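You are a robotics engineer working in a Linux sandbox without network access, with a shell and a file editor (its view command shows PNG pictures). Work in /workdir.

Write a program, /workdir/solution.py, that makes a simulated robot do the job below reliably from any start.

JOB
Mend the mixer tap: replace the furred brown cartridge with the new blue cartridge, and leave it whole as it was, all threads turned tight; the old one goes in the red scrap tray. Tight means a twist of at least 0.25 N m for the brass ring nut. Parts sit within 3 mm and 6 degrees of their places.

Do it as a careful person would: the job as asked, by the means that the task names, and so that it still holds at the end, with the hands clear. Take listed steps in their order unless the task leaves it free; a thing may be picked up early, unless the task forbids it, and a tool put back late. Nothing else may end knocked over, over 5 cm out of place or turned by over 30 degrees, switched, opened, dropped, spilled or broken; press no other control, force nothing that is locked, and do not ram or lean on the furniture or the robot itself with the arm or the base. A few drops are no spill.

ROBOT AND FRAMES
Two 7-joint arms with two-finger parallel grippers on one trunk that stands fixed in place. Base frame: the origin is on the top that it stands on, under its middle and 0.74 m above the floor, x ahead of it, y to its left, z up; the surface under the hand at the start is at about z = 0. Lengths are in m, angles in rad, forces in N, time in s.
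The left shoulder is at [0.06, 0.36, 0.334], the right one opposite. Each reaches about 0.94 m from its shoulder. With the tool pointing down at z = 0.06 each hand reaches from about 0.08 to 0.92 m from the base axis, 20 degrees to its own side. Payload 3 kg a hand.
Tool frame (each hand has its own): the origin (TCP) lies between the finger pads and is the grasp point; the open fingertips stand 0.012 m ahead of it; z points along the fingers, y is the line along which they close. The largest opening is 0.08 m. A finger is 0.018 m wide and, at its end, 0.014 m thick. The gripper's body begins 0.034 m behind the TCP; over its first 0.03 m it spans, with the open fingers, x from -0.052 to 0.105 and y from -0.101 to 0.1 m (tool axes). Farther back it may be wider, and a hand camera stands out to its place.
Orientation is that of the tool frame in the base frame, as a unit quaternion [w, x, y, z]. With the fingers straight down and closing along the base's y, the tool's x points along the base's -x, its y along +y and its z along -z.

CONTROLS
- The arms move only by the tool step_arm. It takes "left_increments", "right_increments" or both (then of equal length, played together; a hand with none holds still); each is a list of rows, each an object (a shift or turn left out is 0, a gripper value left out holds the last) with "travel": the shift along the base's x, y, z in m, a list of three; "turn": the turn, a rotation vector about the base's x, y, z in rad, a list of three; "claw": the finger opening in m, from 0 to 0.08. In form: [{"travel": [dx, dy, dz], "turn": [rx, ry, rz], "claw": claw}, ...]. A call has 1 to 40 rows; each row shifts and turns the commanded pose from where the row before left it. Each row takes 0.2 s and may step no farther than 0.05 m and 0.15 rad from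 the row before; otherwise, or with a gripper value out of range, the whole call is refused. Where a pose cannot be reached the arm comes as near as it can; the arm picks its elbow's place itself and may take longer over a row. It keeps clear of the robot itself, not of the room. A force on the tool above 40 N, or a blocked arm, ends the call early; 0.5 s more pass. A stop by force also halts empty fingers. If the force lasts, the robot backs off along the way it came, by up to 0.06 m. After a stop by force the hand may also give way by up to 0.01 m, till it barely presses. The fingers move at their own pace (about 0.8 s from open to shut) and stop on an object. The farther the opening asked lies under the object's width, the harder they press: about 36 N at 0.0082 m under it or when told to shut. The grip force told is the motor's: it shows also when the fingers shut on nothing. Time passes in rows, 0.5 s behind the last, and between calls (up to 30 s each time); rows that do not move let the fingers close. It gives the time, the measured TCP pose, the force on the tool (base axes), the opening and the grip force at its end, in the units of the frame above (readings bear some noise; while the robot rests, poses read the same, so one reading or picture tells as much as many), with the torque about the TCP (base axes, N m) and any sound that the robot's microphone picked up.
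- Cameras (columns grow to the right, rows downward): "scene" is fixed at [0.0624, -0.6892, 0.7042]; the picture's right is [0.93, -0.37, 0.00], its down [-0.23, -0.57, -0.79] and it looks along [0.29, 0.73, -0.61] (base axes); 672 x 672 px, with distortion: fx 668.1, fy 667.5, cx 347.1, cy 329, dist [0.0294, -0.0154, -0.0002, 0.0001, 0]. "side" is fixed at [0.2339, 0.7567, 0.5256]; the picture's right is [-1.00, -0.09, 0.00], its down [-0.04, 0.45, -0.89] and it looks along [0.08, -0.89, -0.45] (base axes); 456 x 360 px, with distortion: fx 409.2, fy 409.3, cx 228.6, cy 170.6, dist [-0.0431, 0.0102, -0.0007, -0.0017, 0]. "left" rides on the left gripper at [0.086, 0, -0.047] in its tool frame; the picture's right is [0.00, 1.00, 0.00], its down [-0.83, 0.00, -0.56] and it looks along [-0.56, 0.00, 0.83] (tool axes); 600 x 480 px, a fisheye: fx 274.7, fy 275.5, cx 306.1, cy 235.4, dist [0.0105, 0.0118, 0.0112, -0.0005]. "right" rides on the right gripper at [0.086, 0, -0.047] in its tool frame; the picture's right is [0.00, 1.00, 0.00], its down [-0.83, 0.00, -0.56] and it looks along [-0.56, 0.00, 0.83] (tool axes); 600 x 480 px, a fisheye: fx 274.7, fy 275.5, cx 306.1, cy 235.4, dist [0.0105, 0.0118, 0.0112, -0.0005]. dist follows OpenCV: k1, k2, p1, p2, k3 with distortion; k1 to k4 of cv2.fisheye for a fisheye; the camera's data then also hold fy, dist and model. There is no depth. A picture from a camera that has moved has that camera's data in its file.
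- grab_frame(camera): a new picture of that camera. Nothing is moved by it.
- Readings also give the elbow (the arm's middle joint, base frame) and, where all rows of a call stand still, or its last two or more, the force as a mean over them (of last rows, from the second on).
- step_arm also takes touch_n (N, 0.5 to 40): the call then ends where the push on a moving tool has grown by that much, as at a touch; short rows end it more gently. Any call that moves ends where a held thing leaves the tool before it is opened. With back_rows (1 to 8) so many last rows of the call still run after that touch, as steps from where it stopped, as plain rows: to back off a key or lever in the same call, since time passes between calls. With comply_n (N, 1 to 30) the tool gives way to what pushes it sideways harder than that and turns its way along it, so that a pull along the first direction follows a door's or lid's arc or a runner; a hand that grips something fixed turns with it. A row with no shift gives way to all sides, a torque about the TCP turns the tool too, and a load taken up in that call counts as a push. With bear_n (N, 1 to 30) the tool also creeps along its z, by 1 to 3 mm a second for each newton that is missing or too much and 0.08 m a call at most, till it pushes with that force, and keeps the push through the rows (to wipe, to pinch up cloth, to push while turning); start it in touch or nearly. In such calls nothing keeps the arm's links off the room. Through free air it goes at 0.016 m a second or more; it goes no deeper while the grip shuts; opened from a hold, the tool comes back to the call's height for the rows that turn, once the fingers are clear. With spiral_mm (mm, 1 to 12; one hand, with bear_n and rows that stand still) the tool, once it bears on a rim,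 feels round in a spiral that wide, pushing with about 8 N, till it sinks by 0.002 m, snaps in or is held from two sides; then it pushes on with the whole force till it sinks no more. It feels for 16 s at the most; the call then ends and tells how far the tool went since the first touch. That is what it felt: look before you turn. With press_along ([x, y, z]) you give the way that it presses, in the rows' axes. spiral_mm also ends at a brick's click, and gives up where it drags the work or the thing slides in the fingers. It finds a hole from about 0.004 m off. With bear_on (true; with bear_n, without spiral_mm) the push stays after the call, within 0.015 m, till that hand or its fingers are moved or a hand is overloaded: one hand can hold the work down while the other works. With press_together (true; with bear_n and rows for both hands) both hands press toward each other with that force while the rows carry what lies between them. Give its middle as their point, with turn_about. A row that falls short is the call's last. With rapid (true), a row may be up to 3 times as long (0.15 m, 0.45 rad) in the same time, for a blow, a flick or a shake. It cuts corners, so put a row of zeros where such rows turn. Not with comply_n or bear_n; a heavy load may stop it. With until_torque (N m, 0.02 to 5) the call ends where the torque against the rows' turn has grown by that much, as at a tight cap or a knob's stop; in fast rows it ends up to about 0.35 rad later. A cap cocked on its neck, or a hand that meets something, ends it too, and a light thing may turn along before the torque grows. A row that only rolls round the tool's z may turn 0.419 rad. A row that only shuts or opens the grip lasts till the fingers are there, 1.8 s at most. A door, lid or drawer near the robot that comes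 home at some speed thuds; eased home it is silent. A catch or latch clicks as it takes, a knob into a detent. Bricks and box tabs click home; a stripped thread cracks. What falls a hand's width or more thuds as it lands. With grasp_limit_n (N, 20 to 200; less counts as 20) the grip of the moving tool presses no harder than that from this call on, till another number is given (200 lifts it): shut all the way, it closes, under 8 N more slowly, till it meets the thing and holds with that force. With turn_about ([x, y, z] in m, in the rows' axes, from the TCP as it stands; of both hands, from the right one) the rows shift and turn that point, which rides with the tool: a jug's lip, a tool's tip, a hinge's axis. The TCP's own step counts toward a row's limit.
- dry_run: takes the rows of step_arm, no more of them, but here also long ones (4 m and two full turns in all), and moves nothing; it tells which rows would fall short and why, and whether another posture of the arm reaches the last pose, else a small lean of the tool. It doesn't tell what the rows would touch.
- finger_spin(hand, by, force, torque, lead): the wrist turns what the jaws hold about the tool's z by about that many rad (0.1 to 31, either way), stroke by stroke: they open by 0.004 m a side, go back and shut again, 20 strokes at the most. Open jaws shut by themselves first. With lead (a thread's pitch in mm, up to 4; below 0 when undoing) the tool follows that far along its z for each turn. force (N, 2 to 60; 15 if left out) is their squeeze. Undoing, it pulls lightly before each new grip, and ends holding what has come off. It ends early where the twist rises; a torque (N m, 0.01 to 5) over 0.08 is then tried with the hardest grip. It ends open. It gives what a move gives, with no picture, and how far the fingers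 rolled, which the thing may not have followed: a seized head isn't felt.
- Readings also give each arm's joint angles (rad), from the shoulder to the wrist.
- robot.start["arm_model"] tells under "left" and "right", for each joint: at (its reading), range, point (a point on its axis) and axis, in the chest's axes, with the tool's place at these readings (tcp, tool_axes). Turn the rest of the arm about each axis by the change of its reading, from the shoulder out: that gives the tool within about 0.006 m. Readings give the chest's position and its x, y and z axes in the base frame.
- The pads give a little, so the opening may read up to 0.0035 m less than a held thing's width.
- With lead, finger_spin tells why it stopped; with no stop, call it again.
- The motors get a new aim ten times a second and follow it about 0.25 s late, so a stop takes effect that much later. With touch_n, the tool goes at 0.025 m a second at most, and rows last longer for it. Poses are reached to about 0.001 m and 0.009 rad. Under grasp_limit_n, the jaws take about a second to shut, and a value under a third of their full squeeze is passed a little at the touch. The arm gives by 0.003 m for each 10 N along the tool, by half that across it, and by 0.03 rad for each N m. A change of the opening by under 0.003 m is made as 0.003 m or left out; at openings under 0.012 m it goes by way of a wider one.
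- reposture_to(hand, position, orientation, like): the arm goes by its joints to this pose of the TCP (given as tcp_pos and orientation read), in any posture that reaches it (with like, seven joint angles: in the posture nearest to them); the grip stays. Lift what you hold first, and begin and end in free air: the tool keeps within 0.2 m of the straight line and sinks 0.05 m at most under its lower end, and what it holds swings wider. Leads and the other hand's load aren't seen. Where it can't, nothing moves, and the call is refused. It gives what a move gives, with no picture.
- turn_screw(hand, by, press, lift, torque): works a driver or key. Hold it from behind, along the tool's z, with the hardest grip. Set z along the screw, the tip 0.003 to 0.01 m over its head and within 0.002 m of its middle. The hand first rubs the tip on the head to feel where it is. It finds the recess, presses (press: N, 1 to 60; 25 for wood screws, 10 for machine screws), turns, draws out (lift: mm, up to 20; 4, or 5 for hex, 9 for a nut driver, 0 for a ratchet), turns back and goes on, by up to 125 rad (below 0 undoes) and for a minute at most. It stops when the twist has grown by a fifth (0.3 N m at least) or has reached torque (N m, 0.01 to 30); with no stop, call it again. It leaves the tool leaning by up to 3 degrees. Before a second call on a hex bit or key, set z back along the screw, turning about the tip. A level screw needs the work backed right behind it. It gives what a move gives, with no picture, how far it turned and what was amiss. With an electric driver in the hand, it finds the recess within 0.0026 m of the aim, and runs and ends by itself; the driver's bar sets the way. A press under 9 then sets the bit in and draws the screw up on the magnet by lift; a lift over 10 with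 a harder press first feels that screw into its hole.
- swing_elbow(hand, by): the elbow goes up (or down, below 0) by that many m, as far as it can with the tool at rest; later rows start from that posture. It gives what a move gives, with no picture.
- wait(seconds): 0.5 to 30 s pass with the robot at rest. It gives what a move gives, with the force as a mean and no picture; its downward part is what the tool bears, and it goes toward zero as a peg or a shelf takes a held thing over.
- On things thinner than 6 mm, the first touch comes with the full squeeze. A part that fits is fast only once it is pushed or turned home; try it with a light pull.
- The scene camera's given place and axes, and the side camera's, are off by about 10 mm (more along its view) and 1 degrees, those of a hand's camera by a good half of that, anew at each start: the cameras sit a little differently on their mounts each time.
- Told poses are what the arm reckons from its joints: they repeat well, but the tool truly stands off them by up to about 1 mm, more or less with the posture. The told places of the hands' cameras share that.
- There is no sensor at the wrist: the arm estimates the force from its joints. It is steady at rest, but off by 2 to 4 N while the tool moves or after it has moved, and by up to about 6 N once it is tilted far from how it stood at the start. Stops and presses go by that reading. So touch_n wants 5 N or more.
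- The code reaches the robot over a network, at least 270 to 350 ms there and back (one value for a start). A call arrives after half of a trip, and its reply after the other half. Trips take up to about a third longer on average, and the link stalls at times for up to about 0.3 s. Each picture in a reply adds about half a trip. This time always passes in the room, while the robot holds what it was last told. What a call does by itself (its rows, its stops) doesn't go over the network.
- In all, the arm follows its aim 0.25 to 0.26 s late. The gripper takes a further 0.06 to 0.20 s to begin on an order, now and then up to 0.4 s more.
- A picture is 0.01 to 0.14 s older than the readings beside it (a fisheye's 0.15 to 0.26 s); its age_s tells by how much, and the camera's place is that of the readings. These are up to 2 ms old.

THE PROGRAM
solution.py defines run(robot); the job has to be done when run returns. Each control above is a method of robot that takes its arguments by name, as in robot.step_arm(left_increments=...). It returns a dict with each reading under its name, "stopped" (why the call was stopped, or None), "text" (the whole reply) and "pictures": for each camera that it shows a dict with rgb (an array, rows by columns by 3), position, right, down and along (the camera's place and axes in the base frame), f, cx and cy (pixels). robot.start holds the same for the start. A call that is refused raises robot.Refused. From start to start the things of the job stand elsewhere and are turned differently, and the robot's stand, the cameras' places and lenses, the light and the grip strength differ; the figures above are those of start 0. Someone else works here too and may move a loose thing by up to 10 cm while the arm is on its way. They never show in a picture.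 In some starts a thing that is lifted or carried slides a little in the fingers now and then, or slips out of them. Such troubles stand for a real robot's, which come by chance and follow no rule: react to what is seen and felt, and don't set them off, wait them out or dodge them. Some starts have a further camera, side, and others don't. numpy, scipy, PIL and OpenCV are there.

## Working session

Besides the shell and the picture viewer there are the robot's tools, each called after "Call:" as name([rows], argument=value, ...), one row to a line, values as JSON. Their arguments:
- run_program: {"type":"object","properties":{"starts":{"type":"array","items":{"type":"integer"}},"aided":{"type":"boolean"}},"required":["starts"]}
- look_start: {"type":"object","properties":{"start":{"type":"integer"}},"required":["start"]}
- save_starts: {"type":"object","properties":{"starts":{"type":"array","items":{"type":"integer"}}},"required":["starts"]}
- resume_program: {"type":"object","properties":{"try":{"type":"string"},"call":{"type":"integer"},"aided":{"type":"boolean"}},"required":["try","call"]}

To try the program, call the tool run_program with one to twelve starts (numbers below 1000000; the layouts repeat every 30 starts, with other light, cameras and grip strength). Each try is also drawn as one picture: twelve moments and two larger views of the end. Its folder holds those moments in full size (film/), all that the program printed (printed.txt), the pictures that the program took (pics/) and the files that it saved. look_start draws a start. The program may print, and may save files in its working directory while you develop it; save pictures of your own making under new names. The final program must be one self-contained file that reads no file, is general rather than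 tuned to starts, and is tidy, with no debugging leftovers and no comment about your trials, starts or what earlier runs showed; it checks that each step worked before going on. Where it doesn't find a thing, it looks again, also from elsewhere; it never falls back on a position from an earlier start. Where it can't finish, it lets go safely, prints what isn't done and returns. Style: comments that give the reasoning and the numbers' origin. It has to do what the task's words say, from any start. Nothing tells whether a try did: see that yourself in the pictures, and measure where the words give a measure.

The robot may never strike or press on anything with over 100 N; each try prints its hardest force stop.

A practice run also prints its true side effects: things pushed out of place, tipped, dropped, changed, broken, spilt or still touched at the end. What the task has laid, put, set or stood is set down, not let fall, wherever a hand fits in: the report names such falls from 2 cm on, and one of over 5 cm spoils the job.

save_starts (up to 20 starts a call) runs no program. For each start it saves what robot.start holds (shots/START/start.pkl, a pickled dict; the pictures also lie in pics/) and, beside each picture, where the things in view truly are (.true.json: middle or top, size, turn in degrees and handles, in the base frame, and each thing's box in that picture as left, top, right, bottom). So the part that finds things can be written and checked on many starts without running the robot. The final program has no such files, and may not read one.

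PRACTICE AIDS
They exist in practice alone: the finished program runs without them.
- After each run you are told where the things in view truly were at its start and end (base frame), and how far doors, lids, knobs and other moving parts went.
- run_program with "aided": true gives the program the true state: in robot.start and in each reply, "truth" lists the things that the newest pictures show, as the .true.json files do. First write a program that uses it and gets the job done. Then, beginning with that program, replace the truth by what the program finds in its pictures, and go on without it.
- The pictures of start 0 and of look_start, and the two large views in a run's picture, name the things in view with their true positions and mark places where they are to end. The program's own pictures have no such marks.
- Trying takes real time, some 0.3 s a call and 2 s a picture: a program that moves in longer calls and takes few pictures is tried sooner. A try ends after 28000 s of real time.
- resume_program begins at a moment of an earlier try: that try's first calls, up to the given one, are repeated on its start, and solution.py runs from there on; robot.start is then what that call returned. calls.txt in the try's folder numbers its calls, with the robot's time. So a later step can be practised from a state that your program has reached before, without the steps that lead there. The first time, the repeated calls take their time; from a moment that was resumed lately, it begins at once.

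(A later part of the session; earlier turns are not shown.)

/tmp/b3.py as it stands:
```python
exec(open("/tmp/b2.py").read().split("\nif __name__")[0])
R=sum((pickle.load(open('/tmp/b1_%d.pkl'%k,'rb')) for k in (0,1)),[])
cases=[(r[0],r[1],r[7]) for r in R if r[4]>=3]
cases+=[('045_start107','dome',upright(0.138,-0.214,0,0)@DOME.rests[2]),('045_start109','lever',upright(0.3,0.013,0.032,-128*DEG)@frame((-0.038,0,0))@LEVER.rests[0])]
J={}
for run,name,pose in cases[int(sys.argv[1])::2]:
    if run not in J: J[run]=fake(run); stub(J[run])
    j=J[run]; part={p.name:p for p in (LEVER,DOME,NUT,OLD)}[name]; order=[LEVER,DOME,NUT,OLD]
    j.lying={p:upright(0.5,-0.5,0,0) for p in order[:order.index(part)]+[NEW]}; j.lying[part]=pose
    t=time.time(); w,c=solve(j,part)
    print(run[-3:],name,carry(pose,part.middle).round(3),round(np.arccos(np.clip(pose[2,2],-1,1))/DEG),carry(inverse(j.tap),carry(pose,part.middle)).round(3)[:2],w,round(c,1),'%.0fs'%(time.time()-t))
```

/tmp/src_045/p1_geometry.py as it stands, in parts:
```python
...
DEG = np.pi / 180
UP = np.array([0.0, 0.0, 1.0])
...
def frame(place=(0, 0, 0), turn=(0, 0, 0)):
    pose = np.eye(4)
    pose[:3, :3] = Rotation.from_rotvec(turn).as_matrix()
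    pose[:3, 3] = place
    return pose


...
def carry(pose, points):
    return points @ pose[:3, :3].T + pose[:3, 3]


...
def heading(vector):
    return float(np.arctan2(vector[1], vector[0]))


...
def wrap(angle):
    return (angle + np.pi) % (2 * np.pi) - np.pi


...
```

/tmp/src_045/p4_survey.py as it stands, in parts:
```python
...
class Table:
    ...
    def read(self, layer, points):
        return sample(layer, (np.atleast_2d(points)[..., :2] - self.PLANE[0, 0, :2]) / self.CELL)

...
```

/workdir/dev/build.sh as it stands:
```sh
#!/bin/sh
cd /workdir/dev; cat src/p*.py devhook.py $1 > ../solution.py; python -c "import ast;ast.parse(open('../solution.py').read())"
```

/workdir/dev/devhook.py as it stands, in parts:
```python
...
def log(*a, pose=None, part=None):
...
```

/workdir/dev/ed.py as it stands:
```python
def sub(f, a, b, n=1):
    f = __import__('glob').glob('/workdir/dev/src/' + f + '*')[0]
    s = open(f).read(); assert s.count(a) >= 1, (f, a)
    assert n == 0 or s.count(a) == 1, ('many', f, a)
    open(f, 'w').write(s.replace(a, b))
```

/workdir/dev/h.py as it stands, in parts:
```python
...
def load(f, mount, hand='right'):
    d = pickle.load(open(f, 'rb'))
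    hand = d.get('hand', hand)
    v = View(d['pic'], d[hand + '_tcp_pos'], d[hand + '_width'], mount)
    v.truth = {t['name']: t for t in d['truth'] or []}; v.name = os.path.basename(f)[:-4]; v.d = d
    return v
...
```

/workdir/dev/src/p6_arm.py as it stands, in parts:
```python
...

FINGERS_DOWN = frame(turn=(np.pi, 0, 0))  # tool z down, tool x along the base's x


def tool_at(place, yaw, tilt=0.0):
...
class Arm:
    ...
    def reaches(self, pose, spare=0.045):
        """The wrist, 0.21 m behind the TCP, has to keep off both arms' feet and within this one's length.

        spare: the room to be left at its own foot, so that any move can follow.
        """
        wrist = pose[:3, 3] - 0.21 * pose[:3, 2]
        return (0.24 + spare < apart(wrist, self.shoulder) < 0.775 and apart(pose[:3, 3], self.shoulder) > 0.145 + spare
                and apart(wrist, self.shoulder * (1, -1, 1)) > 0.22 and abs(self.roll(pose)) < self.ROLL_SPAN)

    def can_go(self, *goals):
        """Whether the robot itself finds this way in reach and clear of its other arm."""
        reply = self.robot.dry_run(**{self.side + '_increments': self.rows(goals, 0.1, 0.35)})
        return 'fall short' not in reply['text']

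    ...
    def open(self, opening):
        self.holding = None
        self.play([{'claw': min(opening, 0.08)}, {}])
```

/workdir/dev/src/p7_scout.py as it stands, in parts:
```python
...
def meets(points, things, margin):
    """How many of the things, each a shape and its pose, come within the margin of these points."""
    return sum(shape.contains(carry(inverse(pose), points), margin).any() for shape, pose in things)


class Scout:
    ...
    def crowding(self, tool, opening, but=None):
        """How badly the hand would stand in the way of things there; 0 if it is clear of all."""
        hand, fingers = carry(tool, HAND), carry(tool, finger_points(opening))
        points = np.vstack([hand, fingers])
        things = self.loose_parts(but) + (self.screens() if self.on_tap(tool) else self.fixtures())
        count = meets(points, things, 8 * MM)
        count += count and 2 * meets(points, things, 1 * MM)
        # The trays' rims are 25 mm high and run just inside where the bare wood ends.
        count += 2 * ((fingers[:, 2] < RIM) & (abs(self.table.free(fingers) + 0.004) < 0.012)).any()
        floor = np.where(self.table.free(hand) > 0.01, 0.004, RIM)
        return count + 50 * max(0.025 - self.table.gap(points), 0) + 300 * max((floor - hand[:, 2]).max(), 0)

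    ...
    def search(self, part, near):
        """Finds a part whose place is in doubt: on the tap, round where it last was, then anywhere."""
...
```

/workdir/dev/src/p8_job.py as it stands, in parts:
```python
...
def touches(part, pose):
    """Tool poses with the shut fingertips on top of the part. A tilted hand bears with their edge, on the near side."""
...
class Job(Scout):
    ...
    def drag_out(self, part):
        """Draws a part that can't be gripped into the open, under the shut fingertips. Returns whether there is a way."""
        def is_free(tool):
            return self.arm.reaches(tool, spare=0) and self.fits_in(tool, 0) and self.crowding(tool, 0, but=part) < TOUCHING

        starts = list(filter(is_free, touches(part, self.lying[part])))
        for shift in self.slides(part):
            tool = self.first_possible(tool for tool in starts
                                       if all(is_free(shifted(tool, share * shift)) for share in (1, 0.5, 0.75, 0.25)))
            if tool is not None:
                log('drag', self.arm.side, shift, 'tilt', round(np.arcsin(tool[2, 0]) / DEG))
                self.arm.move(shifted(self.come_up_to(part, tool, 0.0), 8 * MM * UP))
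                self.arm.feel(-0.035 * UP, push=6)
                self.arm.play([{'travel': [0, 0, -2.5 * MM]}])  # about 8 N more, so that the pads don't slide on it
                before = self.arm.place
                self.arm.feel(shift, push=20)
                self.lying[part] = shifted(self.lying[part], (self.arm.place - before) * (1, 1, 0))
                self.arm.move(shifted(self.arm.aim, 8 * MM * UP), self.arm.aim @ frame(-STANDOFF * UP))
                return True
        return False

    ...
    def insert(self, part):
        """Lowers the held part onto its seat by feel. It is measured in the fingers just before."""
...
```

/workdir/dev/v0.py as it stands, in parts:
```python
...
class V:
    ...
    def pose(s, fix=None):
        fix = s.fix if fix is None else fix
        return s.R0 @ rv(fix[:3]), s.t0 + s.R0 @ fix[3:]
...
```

```bash
cd /workdir/dev; cat > /tmp/fa.py <<'EOF'
import sys; sys.path.insert(0,'/workdir/dev')
from h import *
rows=[]
for f in sorted(glob.glob('/workdir/runs/0[34]*/*set_down*.pkl')+glob.glob('/workdir/runs/0[34]*/*pick_up*.pkl')+glob.glob('/workdir/runs/04*/*come_up*.pkl')):
    d=pickle.load(open(f,'rb')); s=d['hand']; w,*q=d[s+'_orientation']; P=frame(d[s+'_tcp_pos'],Rotation.from_quat([*q,w]).as_rotvec())
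    if -P[2,2]>0.85: continue
    wr=P[:3,3]-0.21*P[:3,2]; el=np.array(d[s+'_elbow']); sh=np.array([0.06,0.36*(1 if s=='left' else -1),0.334])
    u=(el-wr)/np.linalg.norm(el-wr)
    rows.append((f[14:],s[0],wr,el,np.linalg.norm(el-wr),np.arcsin(u[2])/DEG,wrap(heading(u)-heading(sh-wr))/DEG,wrap(heading(-P[:3,2])-heading(sh-wr))/DEG,np.arccos(-P[2,2])/DEG))
pickle.dump(rows,open('/tmp/fa.pkl','wb'))
print(len(rows))
for r in sorted(rows,key=lambda r:r[5])[:40]: print(r[0][:22],r[1],r[2].round(2),r[3].round(2),'len %.2f slope %.0f swing %.0f leanway %.0f tilt %.0f'%r[4:])
print(np.percentile([r[5] for r in rows],[0,5,25,50,75]))
EOF
python /tmp/fa.py
```

```text
185
045_start167/037_pick_ l [ 0.31 -0.37  0.25] [0.22 0.08 0.34] len 0.46 slope 11 swing -8 leanway 171 tilt 45
045_start167/037_pick_ l [ 0.31 -0.37  0.25] [0.22 0.08 0.34] len 0.46 slope 11 swing -8 leanway 171 tilt 45
045_start165/058_park- r [ 0.41 -0.36  0.24] [ 0.13 -0.04  0.35] len 0.44 slope 14 swing -49 leanway -60 tilt 36
045_start167/040_park- l [ 0.45 -0.09  0.25] [0.38 0.36 0.38] len 0.48 slope 15 swing -32 leanway -176 tilt 39
045_start167/038_park- l [ 0.43 -0.07  0.24] [0.38 0.38 0.36] len 0.48 slope 16 swing -35 leanway -175 tilt 39
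045_start164/024_pick_ r [ 0.45 -0.03  0.26] [ 0.36 -0.48  0.4 ] len 0.47 slope 17 swing 38 leanway 118 tilt 40
045_start164/024_pick_ r [ 0.45 -0.03  0.26] [ 0.36 -0.48  0.4 ] len 0.47 slope 17 swing 38 leanway 118 tilt 40
045_start165/059_set_d r [ 0.41 -0.36  0.21] [ 0.14 -0.04  0.34] len 0.43 slope 17 swing -50 leanway -60 tilt 37
045_start165/060_park- r [ 0.39 -0.33  0.25] [ 0.1  -0.04  0.39] len 0.43 slope 18 swing -50 leanway -65 tilt 37
045_start167/039_set_d l [ 0.43 -0.07  0.21] [0.38 0.38 0.36] len 0.48 slope 18 swing -35 leanway -176 tilt 39
036_start124/068_fetch r [0.5  0.18 0.37] [ 0.26 -0.2   0.53] len 0.48 slope 20 swing 7 leanway 171 tilt 40
033_start95/030_fetch- r [0.4  0.29 0.26] [ 0.11 -0.05  0.42] len 0.48 slope 20 swing -13 leanway 124 tilt 35
036_start121/038_park- r [ 0.63 -0.26  0.17] [ 0.23 -0.08  0.36] len 0.47 slope 24 swing -34 leanway -116 tilt 60
037_start135/066_park- r [ 0.54 -0.62  0.16] [ 0.11 -0.68  0.36] len 0.48 slope 24 swing 37 leanway 148 tilt 61
037_start135/068_park- r [ 0.57 -0.66  0.16] [ 0.13 -0.68  0.36] len 0.48 slope 25 swing 33 leanway 151 tilt 63
036_start126/077_park- r [ 0.28 -0.63  0.23] [-0.14 -0.6   0.43] len 0.46 slope 25 swing 48 leanway 111 tilt 39
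036_start121/039_park- r [ 0.63 -0.22  0.16] [ 0.23 -0.08  0.37] len 0.48 slope 25 swing -32 leanway -119 tilt 59
036_start126/078_park- r [ 0.26 -0.66  0.23] [-0.15 -0.59  0.43] len 0.46 slope 26 swing 47 leanway 116 tilt 40
039_start150/026_park- l [ 0.27 -0.35  0.21] [0.1  0.05 0.42] len 0.48 slope 26 swing 7 leanway 119 tilt 41
039_start138/116_park- l [ 0.4  -0.23  0.19] [0.07 0.04 0.39] len 0.47 slope 26 swing 21 leanway 105 tilt 55
039_start138/117_park- l [ 0.36 -0.27  0.18] [0.07 0.04 0.39] len 0.48 slope 27 swing 18 leanway 108 tilt 56
037_start135/067_set_d r [ 0.54 -0.62  0.13] [ 0.12 -0.68  0.35] len 0.48 slope 27 swing 36 leanway 149 tilt 63
039_start137/049_park- r [ 0.56 -0.56  0.18] [ 0.16 -0.67  0.39] len 0.47 slope 27 swing 37 leanway 112 tilt 60
039_start137/050_park- r [ 0.56 -0.6   0.17] [ 0.15 -0.67  0.4 ] len 0.47 slope 29 swing 35 leanway 115 tilt 59
036_start127/047_park- r [ 0.65 -0.1   0.2 ] [ 0.37 -0.41  0.43] len 0.48 slope 29 swing 24 leanway -176 tilt 46
033_start95/026_fetch- r [0.38 0.21 0.26] [ 0.08 -0.08  0.5 ] len 0.47 slope 31 swing -17 leanway 90 tilt 35
037_start134/074_park- r [ 0.58 -0.09  0.23] [ 0.34 -0.43  0.48] len 0.48 slope 32 swing 28 leanway -177 tilt 35
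036_start127/046_park- r [ 0.62 -0.11  0.2 ] [ 0.36 -0.43  0.45] len 0.48 slope 32 swing 27 leanway -174 tilt 46
036_start121/047_park- r [ 0.61 -0.57  0.16] [ 0.36 -0.27  0.42] len 0.47 slope 33 swing -30 leanway 156 tilt 56
037_start135/086_park- r [ 0.55 -0.51  0.16] [ 0.17 -0.65  0.42] len 0.48 slope 33 swing 38 leanway 138 tilt 61
037_start135/087_park- r [ 0.57 -0.55  0.15] [ 0.18 -0.65  0.42] len 0.48 slope 34 swing 35 leanway 141 tilt 60
036_start125/050_park- r [ 0.5  -0.09  0.16] [ 0.11 -0.05  0.42] len 0.48 slope 34 swing -37 leanway -136 tilt 64
036_start125/048_park- r [ 0.49 -0.15  0.17] [ 0.11 -0.06  0.44] len 0.48 slope 34 swing -40 leanway -131 tilt 59
036_start121/046_park- r [ 0.58 -0.54  0.17] [ 0.34 -0.23  0.44] len 0.47 slope 35 swing -33 leanway 154 tilt 55
036_start121/022_fetch r [ 0.43 -0.15  0.39] [ 0.09 -0.32  0.66] len 0.46 slope 35 swing -2 leanway 81 tilt 35
037_start134/073_park- r [ 0.56 -0.11  0.22] [ 0.33 -0.43  0.5 ] len 0.48 slope 35 swing 28 leanway -177 tilt 36
036_start124/022_fetch r [ 0.4  -0.1   0.39] [ 0.09 -0.3   0.65] len 0.45 slope 36 swing -4 leanway 63 tilt 35
032_start90/068_park-s r [ 0.41 -0.14  0.19] [ 0.07 -0.05  0.44] len 0.43 slope 36 swing -47 leanway -92 tilt 51
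036_start125/049_set_d r [ 0.49 -0.14  0.13] [ 0.12 -0.05  0.41] len 0.48 slope 36 swing -41 leanway -132 tilt 64
033_start101/049_park- r [ 0.64 -0.41  0.2 ] [ 0.31 -0.21  0.48] len 0.48 slope 36 swing -26 leanway 125 tilt 53
[10.9365 18.6143 36.8992 42.9809 51.6053]
```

```bash
cd /workdir; grep -n -B3 "leant" runs/039_start138/log.txt | cut -c1-260 | head -24; grep -n "leant" runs/027_start45/log.txt | cut -c1-200 | head -3; grep -A3 -i "truly" runs/039_start138/*.txt | head -5 | cut -c1-600; ls runs/039_start138 | grep -v pkl
```

```text
540-@ 116_park-set_down_ringnut
541-# held ring nut 0.27 at [ 0.52  -0.111  0.063] tilt 102 ERR [ 0.6 -2.3  1.3]  truetilt 100
542-[1253.4] l p=[ 0.517  -0.1118  0.0544] yaw=44.0 lean=[ 39.4 -39.4] F=[-2.2 -1.1  1.7] Tz=-0.26 w=0.0496 g=29 j7=-1.24 
543:[1255.9] l p=[ 0.5164 -0.1174  0.0345] yaw=44.0 lean=[ 38.6 -40. ] F=[-1.1 -1.2 -1.5] Tz=-0.25 w=0.0496 g=29 j7=-1.21 the left forearm leant on something, up to 32 N | stops so far: 1 | stopped in row 9 (left hand): the arm was blocked (forearm on somethin
544:[1257.4] l p=[ 0.5162 -0.1179  0.0297] yaw=44.0 lean=[ 38.7 -39.9] F=[-0.4  0.8  1.5] Tz=-0.24 w=0.0496 g=29 j7=-1.21 the left forearm leant on something, up to 15 N | stops so far: 1 | stopped in row 3 (left hand): the force on the tool changed by as much
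545:[1258.7] l p=[ 0.5163 -0.1183  0.0298] yaw=44.0 lean=[ 38.7 -39.9] F=[-2.8 -1.  -0.3] Tz=-0.25 w=0.0496 g=29 j7=-1.21 the left forearm leant on something, up to 6 N | stops so far: 1 | stopped in row 2 (left hand): the force on the tool changed by as much 
546:[1260.1] l p=[ 0.5165 -0.1181  0.0297] yaw=43.9 lean=[ 38.6 -39.9] F=[-1.3 -0.4 -1.6] Tz=-0.20 w=0.0716 g=0 j7=-1.21 the left forearm leant on something, up to 7 N | stops so far: 1
547:[1261.2] l p=[ 0.4874 -0.1461  0.0569] yaw=44.0 lean=[ 38.7 -39.9] F=[-1.9 -0.5 -2. ] Tz=-0.25 w=0.0716 g=0 j7=-1.17 the left forearm leant on something, up to 7 N | stops so far: 1
176:[302.7] r p=[ 0.4395 -0.1668  0.0282] yaw=-179.9 lean=[ 0.5 -5.3] F=[-0.2 -0.8  0.7] Tz=0.26 w=0.0716 g=0 j7=-0.41 the right forearm leant on something, up to 42 N | hardest press of base, trunk o
177:[303.9] r p=[ 0.4411 -0.1655  0.0278] yaw=-180.0 lean=[ 0.9 -5.6] F=[-0.8 -0.4  1.1] Tz=0.27 w=0.0716 g=0 j7=-0.42 the right forearm leant on something, up to 45 N | hardest press of base, trunk o
179:[306.9] r p=[ 0.4373 -0.1667  0.0671] yaw=-180.0 lean=[ 0.8 -5.5] F=[-0.4 -0.5  0. ] Tz=0.08 w=0.0716 g=0 j7=-0.26 the right forearm leant on something, up to 7 N | hardest press of base, trunk or
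calls.txt
film
film.png
log.txt
pics
printed.txt
solution.py
```

```bash
cd /workdir/dev; ls ../shots | head -3; cat > /tmp/fk.py <<'EOF'
import sys; sys.path.insert(0,'/workdir/dev')
from h import *
S=pickle.load(open(sorted(glob.glob('/workdir/shots/*/start.pkl'))[0],'rb')); M=S['arm_model']
def fk(side,q):
    m=M[side]; T=frame((0,0,0.334)); pts=[]; axes=[]
    for j,a in zip(m['joints'] if 'joints' in m else m,q):
        p=np.array(j['point']); ax=np.array(j['axis']); pts.append(carry(T,p)); axes.append(T[:3,:3]@ax)
        T=T@frame(p,ax*(a-j['at']))@frame(-p)
    return np.array(pts),np.array(axes),carry(T,np.array(m['tcp']))
if __name__=='__main__':
  print({k:(v if k!='joints' else len(v)) for k,v in M['right'].items()})
  for f in ('045_start165/032','039_start138/116','027_start45/0'):
    d=pickle.load(open(sorted(glob.glob('/workdir/runs/'+f+'*.pkl'))[0],'rb')); s=d['hand']
    p,a,t=fk(s,d[s+'_joint angles']); print(f,s,'tcp',t,d[s+'_tcp_pos'],d[s+'_joint angles']); print(p[3:].round(3))
    print([(t['name'],t['centre']) for t in d['truth']])
EOF
python /tmp/fk.py; grep -h "placing\|see" ../runs/039_start138/log.txt | sed -n 1,30p | cut -c1-90
```

```text
0
1
10
{'at': [0.25848, -0.35064, 0.1864, 2.29441, 0.06999, 1.19328, 0.40823], 'range': [[-2.86234, 2.86234], [-1.72788, 1.72788], [-2.86234, 2.86234], [0.10472, 3.03687], [-2.86234, 2.86234], [-0.57596, 3.12414], [-3.64774, 2.07694]], 'point': [[0.06, -0.36, 0.0], [0.06, -0.36, 0.0], [-0.0449, -0.3877, 0.2968], [0.0248, -0.3535, 0.3247], [0.3779, -0.1945, 0.2595], [0.3779, -0.1945, 0.2595], [0.4586, -0.1594, 0.1525]], 'axis': [[0.0, 0.0, 1.0], [-0.2556, 0.9668, 0.0], [-0.3321, -0.0878, 0.9392], [-0.4195, 0.9055, -0.0637], [0.853, 0.3692, -0.3688], [-0.3967, 0.9179, 0.0013], [-0.0008, 0.0011, -1.0]], 'slides':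 [False, False, False, False, False, False, False], 'tcp': [0.4586, -0.1593, 0.0525], 'tool_axes': [[-1.0, 0.0002, 0.0008], [0.0002, 1.0, 0.0011], [-0.0008, 0.0011, -1.0]]}
# placing [ 0.45 -0.21  0.  ] lean 0
# see lever 0.41 at [ 0.41  -0.21   0.008] tilt 11 ERR [ 0.6 -0.4 -0.5] dyaw 0.1 truetilt 
# placing [ 0.42 -0.32  0.  ] lean 0
# see dome 0.37 at [ 0.42  -0.32   0.023] tilt 0 ERR [ 0.7 -0.2  0. ]  truetilt 0
# see ring nut 0.41 at [0.393 0.544 0.014] tilt 179 ERR [ 0.7 -0.8 -0.3]  truetilt 180
# placing [ 0.51 -0.12  0.  ] lean 101
# see ring nut 0.13 at [ 0.512 -0.125  0.028] tilt 101 ERR [-2.1 -5.6  3. ]  truetilt 90
# see ring nut 0.31 at [ 0.514 -0.117  0.025] tilt 91 ERR [ 0.5  1.5 -0.3]  truetilt 90
# placing [ 0.48 -0.41  0.  ] lean 17
# see ring nut 0.37 at [ 0.481 -0.409  0.014] tilt 0
# see ring nut 0.4 at [ 0.482 -0.408  0.013] tilt 180
# see ring nut 0.43 at [ 0.48  -0.408  0.013] tilt 180
# placing [ 0.48 -0.41  0.  ] lean 94
# see ring nut 0.29 at [ 0.481 -0.399  0.026] tilt 94 ERR [ 0.6 -1.3  1.3]  truetilt 90
# see ring nut 0.3 at [ 0.481 -0.398  0.024] tilt 92 ERR [ 0.6  0.  -0.6]  truetilt 90
# placing [ 0.48 -0.41  0.  ] lean 4
# placing [ 0.38 -0.42  0.  ] lean 6
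# see ring nut 0.33 at [ 0.382 -0.419  0.014] tilt 0 ERR [-0.3  1.2  0. ]  truetilt 180Traceback (most recent call last):
  File "/tmp/fk.py", line 14, in <module>
    p,a,t=fk(s,d[s+'_joint angles']); print(f,s,'tcp',t,d[s+'_tcp_pos'],d[s+'_joint angles']); print(p[3:].round(3))
          ~~^^^^^^^^^^^^^^^^^^^^^^^^
  File "/tmp/fk.py", line 7, in fk
    p=np.array(j['point']); ax=np.array(j['axis']); pts.append(carry(T,p)); axes.append(T[:3,:3]@ax)
               ~^^^^^^^^^
TypeError: string indices must be integers, not 'str'
```

```bash
cd /workdir/dev; python - <<'EOF'
s=open('/tmp/fk.py').read()
s=s.replace("for j,a in zip(m['joints'] if 'joints' in m else m,q):","for j,a in zip([dict(at=x,point=y,axis=z) for x,y,z in zip(m['at'],m['point'],m['axis'])],q):").replace("  print({k:(v if k!='joints' else len(v)) for k,v in M['right'].items()})\n","")
open('/tmp/fk.py','w').write(s)
EOF
python /tmp/fk.py
```

```text
045_start165/032 right tcp [ 0.4498 -0.344   0.0583] [0.4499, -0.3444, 0.0583] [1.583, 0.853, -1.073, 2.587, 0.084, 0.543, -1.138]
[[ 0.129 -0.095  0.512]
 [ 0.37  -0.22   0.228]
 [ 0.37  -0.22   0.228]
 [ 0.45  -0.272  0.127]]Traceback (most recent call last):
  File "/tmp/fk.py", line 14, in <module>
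    print([(t['name'],t['centre']) for t in d['truth']])
                      ~^^^^^^^^^^
KeyError: 'centre'
```

```bash
cd /workdir/dev; sed -i "s/t\['centre'\]/t.get('centre')/" /tmp/fk.py; python /tmp/fk.py
```

```text
045_start165/032 right tcp [ 0.4498 -0.344   0.0583] [0.4499, -0.3444, 0.0583] [1.583, 0.853, -1.073, 2.587, 0.084, 0.543, -1.138]
[[ 0.129 -0.095  0.512]
 [ 0.37  -0.22   0.228]
 [ 0.37  -0.22   0.228]
 [ 0.45  -0.272  0.127]]
[('spare mixer tap', [0.319, -0.11, 0.069]), ('blue cartridge', [0.296, 0.125, 0.039]), ('chrome dome', [0.349, -0.064, 0.143]), ('chrome lever', [0.488, -0.361, 0.051]), ('tap scrap', None), ('red scrap tray', [0.31, -0.406, 0.013]), ('mixer tap leaflet', [0.58, 0.057, 0.133])]
039_start138/116 left tcp [ 0.5175 -0.1119  0.0651] [0.5177, -0.1116, 0.0651] [-1.382, -1.236, 2.183, 1.593, 0.002, 0.951, -1.234]
[[ 0.067  0.039  0.393]
 [ 0.351 -0.161  0.208]
 [ 0.351 -0.161  0.208]
 [ 0.46  -0.17   0.123]]
[('spare mixer tap', [0.26, -0.02, 0.069]), ('blue cartridge', [0.246, 0.225, 0.039]), ('brass ring nut', [0.519, -0.109, 0.062]), ('chrome dome', [0.419, -0.32, 0.023]), ('chrome lever', [0.409, -0.21, 0.008]), ('tap scrap', None), ('red scrap tray', [0.264, -0.307, 0.013]), ('mixer tap leaflet', [0.53, 0.218, 0.133]), ('white spares tray', [0.248, 0.225, 0.007])]
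027_start45/0 right tcp [ 0.3591 -0.2707  0.3999] [0.359, -0.2706, 0.3997] [0.005, -0.82, 0.222, 2.594, 0.164, 1.358, 0.122]
[[-0.116 -0.343  0.609]
 [ 0.272 -0.281  0.607]
 [ 0.272 -0.281  0.607]
 [ 0.359 -0.271  0.5  ]]
[('spare mixer tap', [0.319, -0.11, 0.069]), ('blue cartridge', [0.296, 0.125, 0.039]), ('chrome dome', [0.349, -0.064, 0.143]), ('chrome lever', [0.328, -0.096, 0.18]), ('tap scrap', None), ('red scrap tray', [0.31, -0.406, 0.013])]
```

```bash
cd /workdir/dev; cat > /tmp/fa2.py <<'EOF'
exec(open('/tmp/fk.py').read().split("if __name__")[0])
rows=[]
for f in sorted(glob.glob('/workdir/runs/0[34]*/*set_down*.pkl')+glob.glob('/workdir/runs/0[34]*/*pick_up*.pkl')):
    d=pickle.load(open(f,'rb')); s=d['hand']; w,*q=d[s+'_orientation']; P=frame(d[s+'_tcp_pos'],Rotation.from_quat([*q,w]).as_rotvec())
    p,a,t=fk(s,d[s+'_joint angles']); rows.append((f,s,P,p[5],a[5],p[3]))
pickle.dump(rows,open('/tmp/fa2.pkl','wb'))
for up in (0,0.1,0.2,0.3,0.4):
  E=[]
  for f,s,P,c,a,el in rows:
    back=-P[:3,2]; wrist=P[:3,3]+0.21*back; sh=np.array([0.06,0.36*(1 if s=='left' else -1),0.334])
    v=np.cross(sh+up*UP-wrist,back); v/=np.linalg.norm(v); g=wrist+0.088*np.cross(back,v)
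    E.append((np.linalg.norm(g-c),v@a,back[2],s=='left'))
  E=np.array(E); k=E[:,2]<0.85
  print(up,'upright',np.percentile(E[~k,0],[50,90,99]).round(3),'tilted',np.percentile(E[k,0],[50,90,99]).round(3),'axis',np.median(E[E[:,3]==0,1]),np.median(E[E[:,3]==1,1]))
EOF
python /tmp/fa2.py
```

```text
0 upright [0.022 0.063 0.103] tilted [0.048 0.075 0.122] axis 0.9632486822209164 0.9489419837134729
0.1 upright [0.021 0.063 0.111] tilted [0.04  0.066 0.119] axis 0.960383603144921 0.9477558675212391
0.2 upright [0.021 0.063 0.102] tilted [0.038 0.061 0.131] axis 0.9609303616362821 0.9364392206693024
0.3 upright [0.021 0.063 0.097] tilted [0.039 0.058 0.141] axis 0.9630380686957254 0.9378268702454021
0.4 upright [0.02  0.06  0.105] tilted [0.034 0.062 0.149] axis 0.9667612040829611 0.9303343976055951
```

```bash
cd /workdir/dev; python - <<'EOF'
from ed import sub
sub('p6', '''        wrist = pose[:3, 3] - 0.21 * pose[:3, 2]
        return (0.24''', '''        wrist = carry(pose, WRIST_PLACE)
        return (0.24''')
sub('p6', '''"""The wrist, 0.21 m behind the TCP, has to keep off both arms' feet and within this one's length.''', '''"""The wrist has to keep off both arms' feet and within this one's length.''')
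sub('p6', '''FINGERS_DOWN = frame(turn=(np.pi, 0, 0))  # tool z down, tool x along the base's x
''', '''FINGERS_DOWN = frame(turn=(np.pi, 0, 0))  # tool z down, tool x along the base's x
WRIST_PLACE = -0.21 * UP                  # in the tool frame, by the arm's model
''')
sub('p6', '''    def can_go(self, *goals):''', '''    def forearm(self, pose):
        """Two points 55 mm deep in the forearm's end. That stands 88 mm off the wrist toward the elbow and bulges to one side."""
        wrist, back = carry(pose, WRIST_PLACE), -pose[:3, 2]
        side = np.cross(self.shoulder + 0.3 * UP - wrist, back)
        side /= np.linalg.norm(side)
        return wrist + 0.088 * np.cross(back, side) + np.outer((0, 0.08), side)

    def can_go(self, *goals):''')
sub('p7', '''        # The trays' rims are 25 mm high''', '''        forearm = self.arm.forearm(tool)  # known only to about 2 cm, as the arm picks its elbow's place
        count += 2 * (meets(forearm, things, 0.075) > 0 or forearm[:, 2].min() < 0.075)
        # The trays' rims are 25 mm high''')
sub('p8', '''        starts = list(filter(is_free, touches(part, self.lying[part])))
''', '''        starts = sorted(filter(is_free, touches(part, self.lying[part])), key=lambda tool: self.crowding(tool, 0, but=part))
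''')
EOF
python /tmp/b3.py 0 > /tmp/o0 & python /tmp/b3.py 1 > /tmp/o1; wait; cat /tmp/o0 /tmp/o1 | awk '{print $(NF-2), $(NF-1)}' | tr '\n' ';'; sh build.sh d8.py; rm -rf /tmp/src_047; cp -r src /tmp/src_047
```

```text
X 99;X 99;DDrg 2.7;X 99;Dg 0;Dg 0;rg 0;Drg 0;X 99;Dg 1;Dg 0;DX 99;Drg 0;Lrg 7;DDg 0.1;rg 4;X 99;X 99;X 99;Dg 0;Dg 0;X 99;X 99;DLg 2;DDX 99;Dg 0;Dg 1.2;Drg 2;X 99;X 99;Dg 0;X 99;X 99;X 99;X 99;DLrg 0;Dg 0;Dg 0;Dg 0;
```

```bash
cd /workdir; python - <<'EOF'
import glob,re,numpy as np
R=[]
for f in sorted(glob.glob('runs/0[34]*/log.txt')):
    if int(f[5:8])<33: continue
    for l in open(f):
        m=re.match(r'# examine (.*?) (\d) (-?[\d.]+) at (\[.*?\]).*?(ERR \[(.*?)\])?( dyaw| truetilt|  truetilt|$)',l.strip())
        if m:
            e=re.search(r'ERR \[(.*?)\]',l); err=np.linalg.norm([float(x) for x in e.group(1).split()]) if e else 999
            R.append((int(m.group(2)),float(m.group(3)),err,m.group(1),m.group(4),f[5:18]))
for n in (1,2,3,4):
    good=sorted((r[1],r[3]) for r in R if r[0]==n and r[2]<6); bad=sorted(((r[1],r[3],r[4],round(r[2]),r[5]) for r in R if r[0]==n and r[2]>=6),reverse=True)
    print(n,'good',len(good),good[:10]); print('   bad',len(bad))
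    for b in bad[:14]: print('      ',b)
EOF
```

```text
1 good 12 [(0.3, 'lever'), (0.31, 'dome'), (0.34, 'dome'), (0.35, 'dome'), (0.35, 'lever'), (0.36, 'dome'), (0.37, 'dome'), (0.38, 'dome'), (0.39, 'dome'), (0.39, 'dome')]
   bad 20
       (0.41, 'new cartridge', '[0.242 0.277 0.036]', 6, '033_start95/l')
       (0.23, 'dome', '[0.686 0.044 0.026]', 541, '039_start136/')
       (0.22, 'dome', '[0.687 0.045 0.028]', 540, '039_start136/')
       (0.22, 'dome', '[0.339 0.446 0.025]', 13, '039_start136/')
       (0.19, 'dome', '[0.694 0.033 0.035]', 555, '039_start136/')
       (0.18, 'lever', '[ 0.572 -0.022  0.012]', 276, '045_start109/')
       (0.18, 'dome', '[0.701 0.018 0.026]', 570, '039_start136/')
       (0.17, 'ring nut', '[0.588 0.017 0.028]', 563, '039_start138/')
       (0.15, 'ring nut', '[ 0.234 -0.298  0.039]', 858, '039_start138/')
       (0.15, 'ring nut', '[ 0.226 -0.276  0.021]', 838, '039_start138/')
       (0.14, 'ring nut', '[ 0.268 -0.269  0.024]', 999, '039_start139/')
       (0.14, 'lever', '[ 0.56  -0.102  0.01 ]', 191, '033_start96/l')
       (0.14, 'dome', '[0.747 0.105 0.028]', 540, '039_start136/')
       (0.12, 'ring nut', '[0.628 0.084 0.025]', 518, '039_start138/')
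2 good 18 [(0.33, 'old cartridge'), (0.36, 'dome'), (0.36, 'new cartridge'), (0.37, 'new cartridge'), (0.39, 'dome'), (0.41, 'dome'), (0.42, 'new cartridge'), (0.44, 'dome'), (0.45, 'dome'), (0.45, 'dome')]
   bad 18
       (0.14, 'lever', '[ 0.412 -0.097  0.009]', 48, '033_start96/l')
       (0.13, 'lever', '[ 0.411 -0.097  0.008]', 48, '033_start96/l')
       (0.12, 'lever', '[ 0.409 -0.097  0.005]', 48, '033_start96/l')
       (0.11, 'ring nut', '[ 0.256 -0.207  0.029]', 999, '039_start139/')
       (0.11, 'lever', '[ 0.41  -0.096  0.005]', 48, '033_start96/l')
       (0.1, 'ring nut', '[ 0.066 -0.046  0.024]', 999, '039_start138/')
       (0.1, 'lever', '[0.461 0.353 0.013]', 377, '045_start109/')
       (0.1, 'lever', '[0.429 0.022 0.01 ]', 131, '033_start96/l')
       (0.08, 'old cartridge', '[ 0.204 -0.157  0.054]', 132, '045_start167/')
       (0.08, 'dome', '[0.328 0.405 0.028]', 55, '039_start136/')
       (0.07, 'lever', '[ 0.523 -0.145  0.012]', 163, '033_start96/l')
       (0.07, 'lever', '[ 0.492 -0.14   0.009]', 133, '033_start96/l')
       (0.07, 'lever', '[ 0.491 -0.139  0.008]', 132, '033_start96/l')
       (0.06, 'lever', '[ 0.491 -0.141  0.01 ]', 132, '033_start96/l')
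3 good 26 [(0.18, 'dome'), (0.23, 'lever'), (0.24, 'lever'), (0.24, 'old cartridge'), (0.25, 'lever'), (0.26, 'lever'), (0.27, 'lever'), (0.32, 'old cartridge'), (0.34, 'lever'), (0.34, 'old cartridge')]
   bad 7
       (0.13, 'lever', '[ 0.373 -0.101  0.011]', 23, '033_start96/l')
       (0.11, 'lever', '[ 0.324 -0.189  0.004]', 110, '033_start96/l')
       (0.11, 'lever', '[ 0.264 -0.254  0.014]', 271, '045_start109/')
       (0.1, 'lever', '[ 0.31  -0.281  0.01 ]', 296, '045_start109/')
       (0.09, 'lever', '[0.255 0.242 0.01 ]', 235, '045_start109/')
       (0.09, 'lever', '[ 0.331 -0.253  0.011]', 166, '033_start96/l')
       (0.08, 'ring nut', '[0.208 0.195 0.021]', 999, '039_start138/')
4 good 254 [(0.14, 'old cartridge'), (0.15, 'old cartridge'), (0.17, 'old cartridge'), (0.17, 'old cartridge'), (0.2, 'old cartridge'), (0.21, 'old cartridge'), (0.21, 'old cartridge'), (0.22, 'old cartridge'), (0.22, 'old cartridge'), (0.22, 'old cartridge')]
   bad 107
       (0.44, 'ring nut', '[ 0.48  -0.408  0.013]', 999, '039_start138/')
       (0.43, 'ring nut', '[ 0.481 -0.408  0.013]', 999, '039_start138/')
       (0.36, 'dome', '[ 0.45  -0.459  0.012]', 11, '037_start135/')
       (0.17, 'lever', '[ 0.392 -0.338  0.011]', 75, '036_start126/')
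       (0.16, 'lever', '[ 0.37  -0.098  0.017]', 16, '033_start96/l')
       (0.14, 'lever', '[ 0.367 -0.092  0.019]', 14, '033_start96/l')
       (0.13, 'lever', '[ 0.367 -0.092  0.017]', 16, '033_start96/l')
       (0.13, 'dome', '[0.33  0.13  0.137]', 104, '036_start122/')
       (0.12, 'old cartridge', '[0.279 0.018 0.134]', 304, '036_start120/')
       (0.12, 'dome', '[ 0.346 -0.061  0.139]', 199, '045_start165/')
       (0.12, 'dome', '[ 0.22  -0.107  0.136]', 176, '045_start107/')
       (0.12, 'dome', '[ 0.218 -0.109  0.136]', 127, '045_start167/')
       (0.11, 'old cartridge', '[0.334 0.127 0.132]', 235, '036_start122/')
       (0.11, 'lever', '[ 0.304 -0.168  0.013]', 183, '045_start109/')
```

Call:
run_program(starts=[107,109,165,168,169,180,181,182], aided=true)

```text
start 107: the program ran to its end; ended at 1698 s after 758 calls; force stops 0; side effects: none; picture: runs/047_start107/film.png
truly, at the start (base frame, m): spare mixer tap middle [0.272, -0.124, 0.069], turned -16.0 degrees; blue cartridge middle [0.296, 0.125, 0.039], turned -90.0 degrees; chrome dome middle [0.22, -0.11, 0.143], turned -16.0 degrees; chrome lever middle [0.256, -0.12, 0.18], turned -16.0 degrees; tap scrap top [0.349, -0.411, 0.004], turned -117.0 degrees; red scrap tray middle [0.349, -0.411, 0.013], turned -117.0 degrees; mixer tap leaflet middle [0.551, 0.093, 0.133], turned -84.0 degrees
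truly, at the end (base frame, m): spare mixer tap middle [0.272, -0.124, 0.069], turned -16.0 degrees; blue cartridge middle [0.296, 0.125, 0.039], turned -90.0 degrees; brass ring nut middle [0.22, -0.11, 0.142], turned -16.0 degrees; chrome dome middle [0.071, -0.475, 0.028], turned 147.0 degrees; chrome lever middle [0.418, -0.31, 0.008], turned 180.0 degrees; furred brown cartridge middle [0.219, -0.111, 0.147], turned -16.0 degrees; tap scrap top [0.349, -0.411, 0.004], turned -117.0 degrees; red scrap tray middle [0.349, -0.411, 0.013], turned -117.0 degrees
Setback: the part slipped out of the fingers.
Giving up: the dome was not found. Not done: take off the dome; unscrew the ring nut; put the old cartridge in the red tray; fit the new cartridge; screw the ring nut tight; fit the dome; fit the lever; see that the old cartridge is still in the tray.

start 109: the program ran to its end; ended at 1103 s after 607 calls; force stops 0; side effects: none; picture: runs/047_start109/film.png
truly, at the start (base frame, m): spare mixer tap middle [0.259, 0.052, 0.069], turned -118.0 degrees; blue cartridge middle [0.296, 0.275, 0.039], turned -90.0 degrees; chrome dome middle [0.284, 0.101, 0.143], turned -118.0 degrees; chrome lever middle [0.266, 0.067, 0.18], turned -118.0 degrees; tap scrap top [0.308, -0.231, 0.004], turned -74.0 degrees
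truly, at the end (base frame, m): spare mixer tap middle [0.259, 0.052, 0.069], turned -118.0 degrees; blue cartridge middle [0.283, 0.102, 0.147], turned -118.0 degrees; chrome dome middle [0.284, 0.101, 0.143], turned -178.0 degrees; chrome lever middle [0.267, 0.068, 0.18], turned -118.0 degrees; furred brown cartridge middle [0.308, -0.229, 0.039], turned -120.0 degrees; tap scrap top [0.308, -0.231, 0.004], turned -74.0 degrees; red scrap tray middle [0.308, -0.231, 0.013], turned -74.0 degrees; folded teal t-shirt middle [0.133, 0.821, 0.03], turned -89.0 degrees; folded teal t-shirt middle [0.139, 0.826, 0.01], turned -91.0 degrees
Setback: the part slipped out of the fingers.
Setback: the part slipped out of the fingers.
Setback: the part slipped out of the fingers.
Setback: the part slipped out of the fingers.
Setback: a pose was out of reach.
Setback: a pose was out of reach.
Setback: a pose was out of reach.
The tap is mended.

start 165: the program ran to its end; ended at 804 s after 459 calls; force stops 0; side effects: none; picture: runs/047_start165/film.png
truly, at the start (base frame, m): spare mixer tap middle [0.319, -0.11, 0.069], turned -123.0 degrees; blue cartridge middle [0.296, 0.125, 0.039], turned -90.0 degrees; chrome dome middle [0.349, -0.064, 0.143], turned -123.0 degrees; chrome lever middle [0.328, -0.096, 0.18], turned -123.0 degrees; tap scrap top [0.31, -0.406, 0.004], turned -92.0 degrees; mixer tap leaflet middle [0.58, 0.057, 0.133], turned -89.0 degrees; white spares tray middle [0.298, 0.125, 0.007], turned -90.0 degrees
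truly, at the end (base frame, m): spare mixer tap middle [0.319, -0.11, 0.069], turned -123.0 degrees; blue cartridge middle [0.347, -0.062, 0.147], turned -123.0 degrees; chrome dome middle [0.349, -0.064, 0.143], turned -86.0 degrees; chrome lever middle [0.328, -0.096, 0.18], turned -123.0 degrees; furred brown cartridge middle [0.31, -0.407, 0.039], turned 30.0 degrees; tap scrap top [0.31, -0.406, 0.004], turned -92.0 degrees; red scrap tray middle [0.31, -0.406, 0.013], turned -92.0 degrees
Setback: the part slipped out of the fingers.
Setback: the part slipped out of the fingers.
The tap is mended.

start 168: the program ran to its end; ended at 1167 s after 822 calls; force stops 0; side effects: none; picture: runs/047_start168/film.png
truly, at the start (base frame, m): spare mixer tap middle [0.26, -0.02, 0.069], turned -63.0 degrees; blue cartridge middle [0.246, 0.225, 0.039], turned -90.0 degrees; chrome dome middle [0.235, 0.028, 0.143], turned -63.0 degrees; chrome lever middle [0.252, -0.006, 0.18], turned -63.0 degrees; tap scrap top [0.264, -0.307, 0.004], turned -76.0 degrees; mixer tap leaflet middle [0.531, 0.218, 0.133], turned -89.0 degrees; white spares tray middle [0.248, 0.225, 0.007], turned -90.0 degrees
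truly, at the end (base frame, m): spare mixer tap middle [0.261, -0.02, 0.069], turned -63.0 degrees; blue cartridge middle [0.236, 0.028, 0.147], turned -63.0 degrees; brass ring nut middle [0.38, -0.419, 0.014], turned -72.0 degrees; chrome dome middle [0.475, -0.389, 0.023], turned 60.0 degrees; chrome lever middle [0.41, -0.209, 0.008], turned 180.0 degrees; furred brown cartridge middle [0.287, -0.303, 0.039], turned -60.0 degrees; tap scrap top [0.264, -0.307, 0.004], turned -76.0 degrees; red scrap tray middle [0.264, -0.307, 0.013], turned -76.0 degrees; folded teal t-shirt middle [0.083, 0.771, 0.03], turned -89.0 degrees
Setback: the part slipped out of the fingers.
Setback: the part slipped out of the fingers.
Setback: a pose was out of reach.
Setback: a pose was out of reach.
Setback: there is no way to set the ring nut down.
Setback: the part slipped out of the fingers.
Setback: a pose was out of reach.
Setback: a pose was out of reach.
Setback: a pose was out of reach.
Setback: a pose was out of reach.
Setback: a pose was out of reach.
Setback: a pose was out of reach.
Setback: a pose was out of reach.
Setback: a pose was out of reach.
Setback: a pose was out of reach.
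Giving up: trying again has not helped. Not done: screw the ring nut tight; fit the dome; fit the lever; see that the old cartridge is still in the tray.
Setback: there is no way to set the ring nut down.
Setback: there is no way to set the ring nut down.
Setback: there is no way to set the ring nut down.
Setback: there is no way to set the ring nut down.

start 169: the program ran to its end; ended at 1945 s after 964 calls; force stops 0; side effects: tap old was dropped, not set down; tap lever was dropped, not set down; tap nut was dropped, not set down; picture: runs/047_start169/film.png
truly, at the start (base frame, m): spare mixer tap middle [0.259, 0.052, 0.069], turned -118.0 degrees; blue cartridge middle [0.296, 0.275, 0.039], turned -90.0 degrees; chrome dome middle [0.284, 0.101, 0.143], turned -118.0 degrees; chrome lever middle [0.266, 0.067, 0.18], turned -118.0 degrees; tap scrap top [0.308, -0.231, 0.004], turned -74.0 degrees; mixer tap leaflet middle [0.539, 0.187, 0.133], turned -95.0 degrees
truly, at the end (base frame, m): spare mixer tap middle [0.259, 0.052, 0.069], turned -118.0 degrees; blue cartridge middle [0.284, 0.101, 0.147], turned -118.0 degrees; chrome dome middle [0.285, 0.101, 0.143], turned -155.0 degrees; chrome lever middle [0.267, 0.067, 0.18], turned -118.0 degrees; furred brown cartridge middle [0.308, -0.232, 0.039], turned -79.0 degrees; tap scrap top [0.308, -0.231, 0.004], turned -74.0 degrees; red scrap tray middle [0.308, -0.231, 0.013], turned -74.0 degrees; folded teal t-shirt middle [0.133, 0.821, 0.03], turned -89.0 degrees; folded teal t-shirt middle [0.139, 0.826, 0.01], turned -91.0 degrees
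Setback: the part slipped out of the fingers.
Setback: the part slipped out of the fingers.
Setback: a pose was out of reach.
Setback: a pose was out of reach.
Setback: the part slipped out of the fingers.
Setback: the part slipped out of the fingers.
Setback: there is no way to set the old cartridge down.
The tap is mended.

start 180: the program ran to its end; ended at 853 s after 470 calls; force stops 1, the hardest at 40 N; side effects: none; picture: runs/047_start180/film.png
truly, at the start (base frame, m): spare mixer tap middle [0.251, -0.028, 0.069], turned -116.0 degrees; blue cartridge middle [0.246, 0.225, 0.039], turned -90.0 degrees; chrome dome middle [0.275, 0.021, 0.143], turned -116.0 degrees; chrome lever middle [0.258, -0.013, 0.18], turned -116.0 degrees; tap scrap top [0.246, -0.278, 0.004], turned -70.0 degrees; mixer tap leaflet middle [0.512, 0.168, 0.133], turned -84.0 degrees
truly, at the end (base frame, m): spare mixer tap middle [0.251, -0.028, 0.069], turned -116.0 degrees; blue cartridge middle [0.273, 0.022, 0.147], turned -116.0 degrees; chrome dome middle [0.275, 0.021, 0.143], turned -74.0 degrees; chrome lever middle [0.258, -0.013, 0.18], turned -116.0 degrees; furred brown cartridge middle [0.273, -0.267, 0.039], turned -20.0 degrees; tap scrap top [0.246, -0.278, 0.004], turned -70.0 degrees; red scrap tray middle [0.246, -0.278, 0.013], turned -70.0 degrees; folded teal t-shirt middle [0.083, 0.771, 0.03], turned -89.0 degrees; folded teal t-shirt middle [0.089, 0.776, 0.01], turned -91.0 degrees
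Setback: the part slipped out of the fingers.
Setback: the part slipped out of the fingers.
The tap is mended.

start 181: the program ran to its end; ended at 1942 s after 948 calls; force stops 0; side effects: none; picture: runs/047_start181/film.png
truly, at the start (base frame, m): spare mixer tap middle [0.379, -0.044, 0.069], turned -81.0 degrees; blue cartridge middle [0.346, 0.225, 0.039], turned -90.0 degrees; chrome dome middle [0.37, 0.01, 0.143], turned -81.0 degrees; chrome lever middle [0.376, -0.027, 0.18], turned -81.0 degrees; tap scrap top [0.389, -0.286, 0.004], turned -84.0 degrees; mixer tap leaflet middle [0.622, 0.225, 0.133], turned -88.0 degrees
truly, at the end (base frame, m): spare mixer tap middle [0.379, -0.044, 0.069], turned -81.0 degrees; blue cartridge middle [0.369, 0.009, 0.147], turned -80.0 degrees; chrome dome middle [0.37, 0.01, 0.143], turned -75.0 degrees; chrome lever middle [0.376, -0.027, 0.18], turned -80.0 degrees; furred brown cartridge middle [0.39, -0.289, 0.039], turned -1.0 degrees; tap scrap top [0.389, -0.286, 0.004], turned -84.0 degrees; red scrap tray middle [0.389, -0.286, 0.013], turned -84.0 degrees; folded teal t-shirt middle [0.183, 0.771, 0.03], turned -89.0 degrees; folded teal t-shirt middle [0.189, 0.776, 0.01], turned -91.0 degrees
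Setback: the part slipped out of the fingers.
Setback: the part slipped out of the fingers.
Setback: the part slipped out of the fingers.
Setback: the fingers met something at the old cartridge.
Setback: the old cartridge is no longer where it was.
The tap is mended.

start 182: the program ran to its end; ended at 889 s after 483 calls; force stops 0; side effects: none; picture: runs/047_start182/film.png
truly, at the start (base frame, m): spare mixer tap middle [0.3, 0.084, 0.069], turned -123.0 degrees; blue cartridge middle [0.346, 0.325, 0.039], turned -90.0 degrees; chrome dome middle [0.33, 0.13, 0.143], turned -123.0 degrees; chrome lever middle [0.309, 0.098, 0.18], turned -123.0 degrees; tap scrap top [0.374, -0.157, 0.004], turned -74.0 degrees; mixer tap leaflet middle [0.578, 0.217, 0.133], turned -86.0 degrees; white spares tray middle [0.348, 0.325, 0.007], turned -90.0 degrees
truly, at the end (base frame, m): spare mixer tap middle [0.3, 0.084, 0.069], turned -123.0 degrees; blue cartridge middle [0.329, 0.131, 0.147], turned -123.0 degrees; chrome dome middle [0.33, 0.13, 0.143], turned -157.0 degrees; chrome lever middle [0.309, 0.098, 0.18], turned -123.0 degrees; furred brown cartridge middle [0.373, -0.158, 0.039], turned -120.0 degrees; tap scrap top [0.374, -0.157, 0.004], turned -74.0 degrees; red scrap tray middle [0.374, -0.157, 0.013], turned -74.0 degrees; folded teal t-shirt middle [0.183, 0.871, 0.03], turned -89.0 degrees; folded teal t-shirt middle [0.189, 0.877, 0.01], turned -91.0 degrees
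Setback: the part slipped out of the fingers.
Setback: the part slipped out of the fingers.
Setback: the part slipped out of the fingers.
The tap is mended.
```

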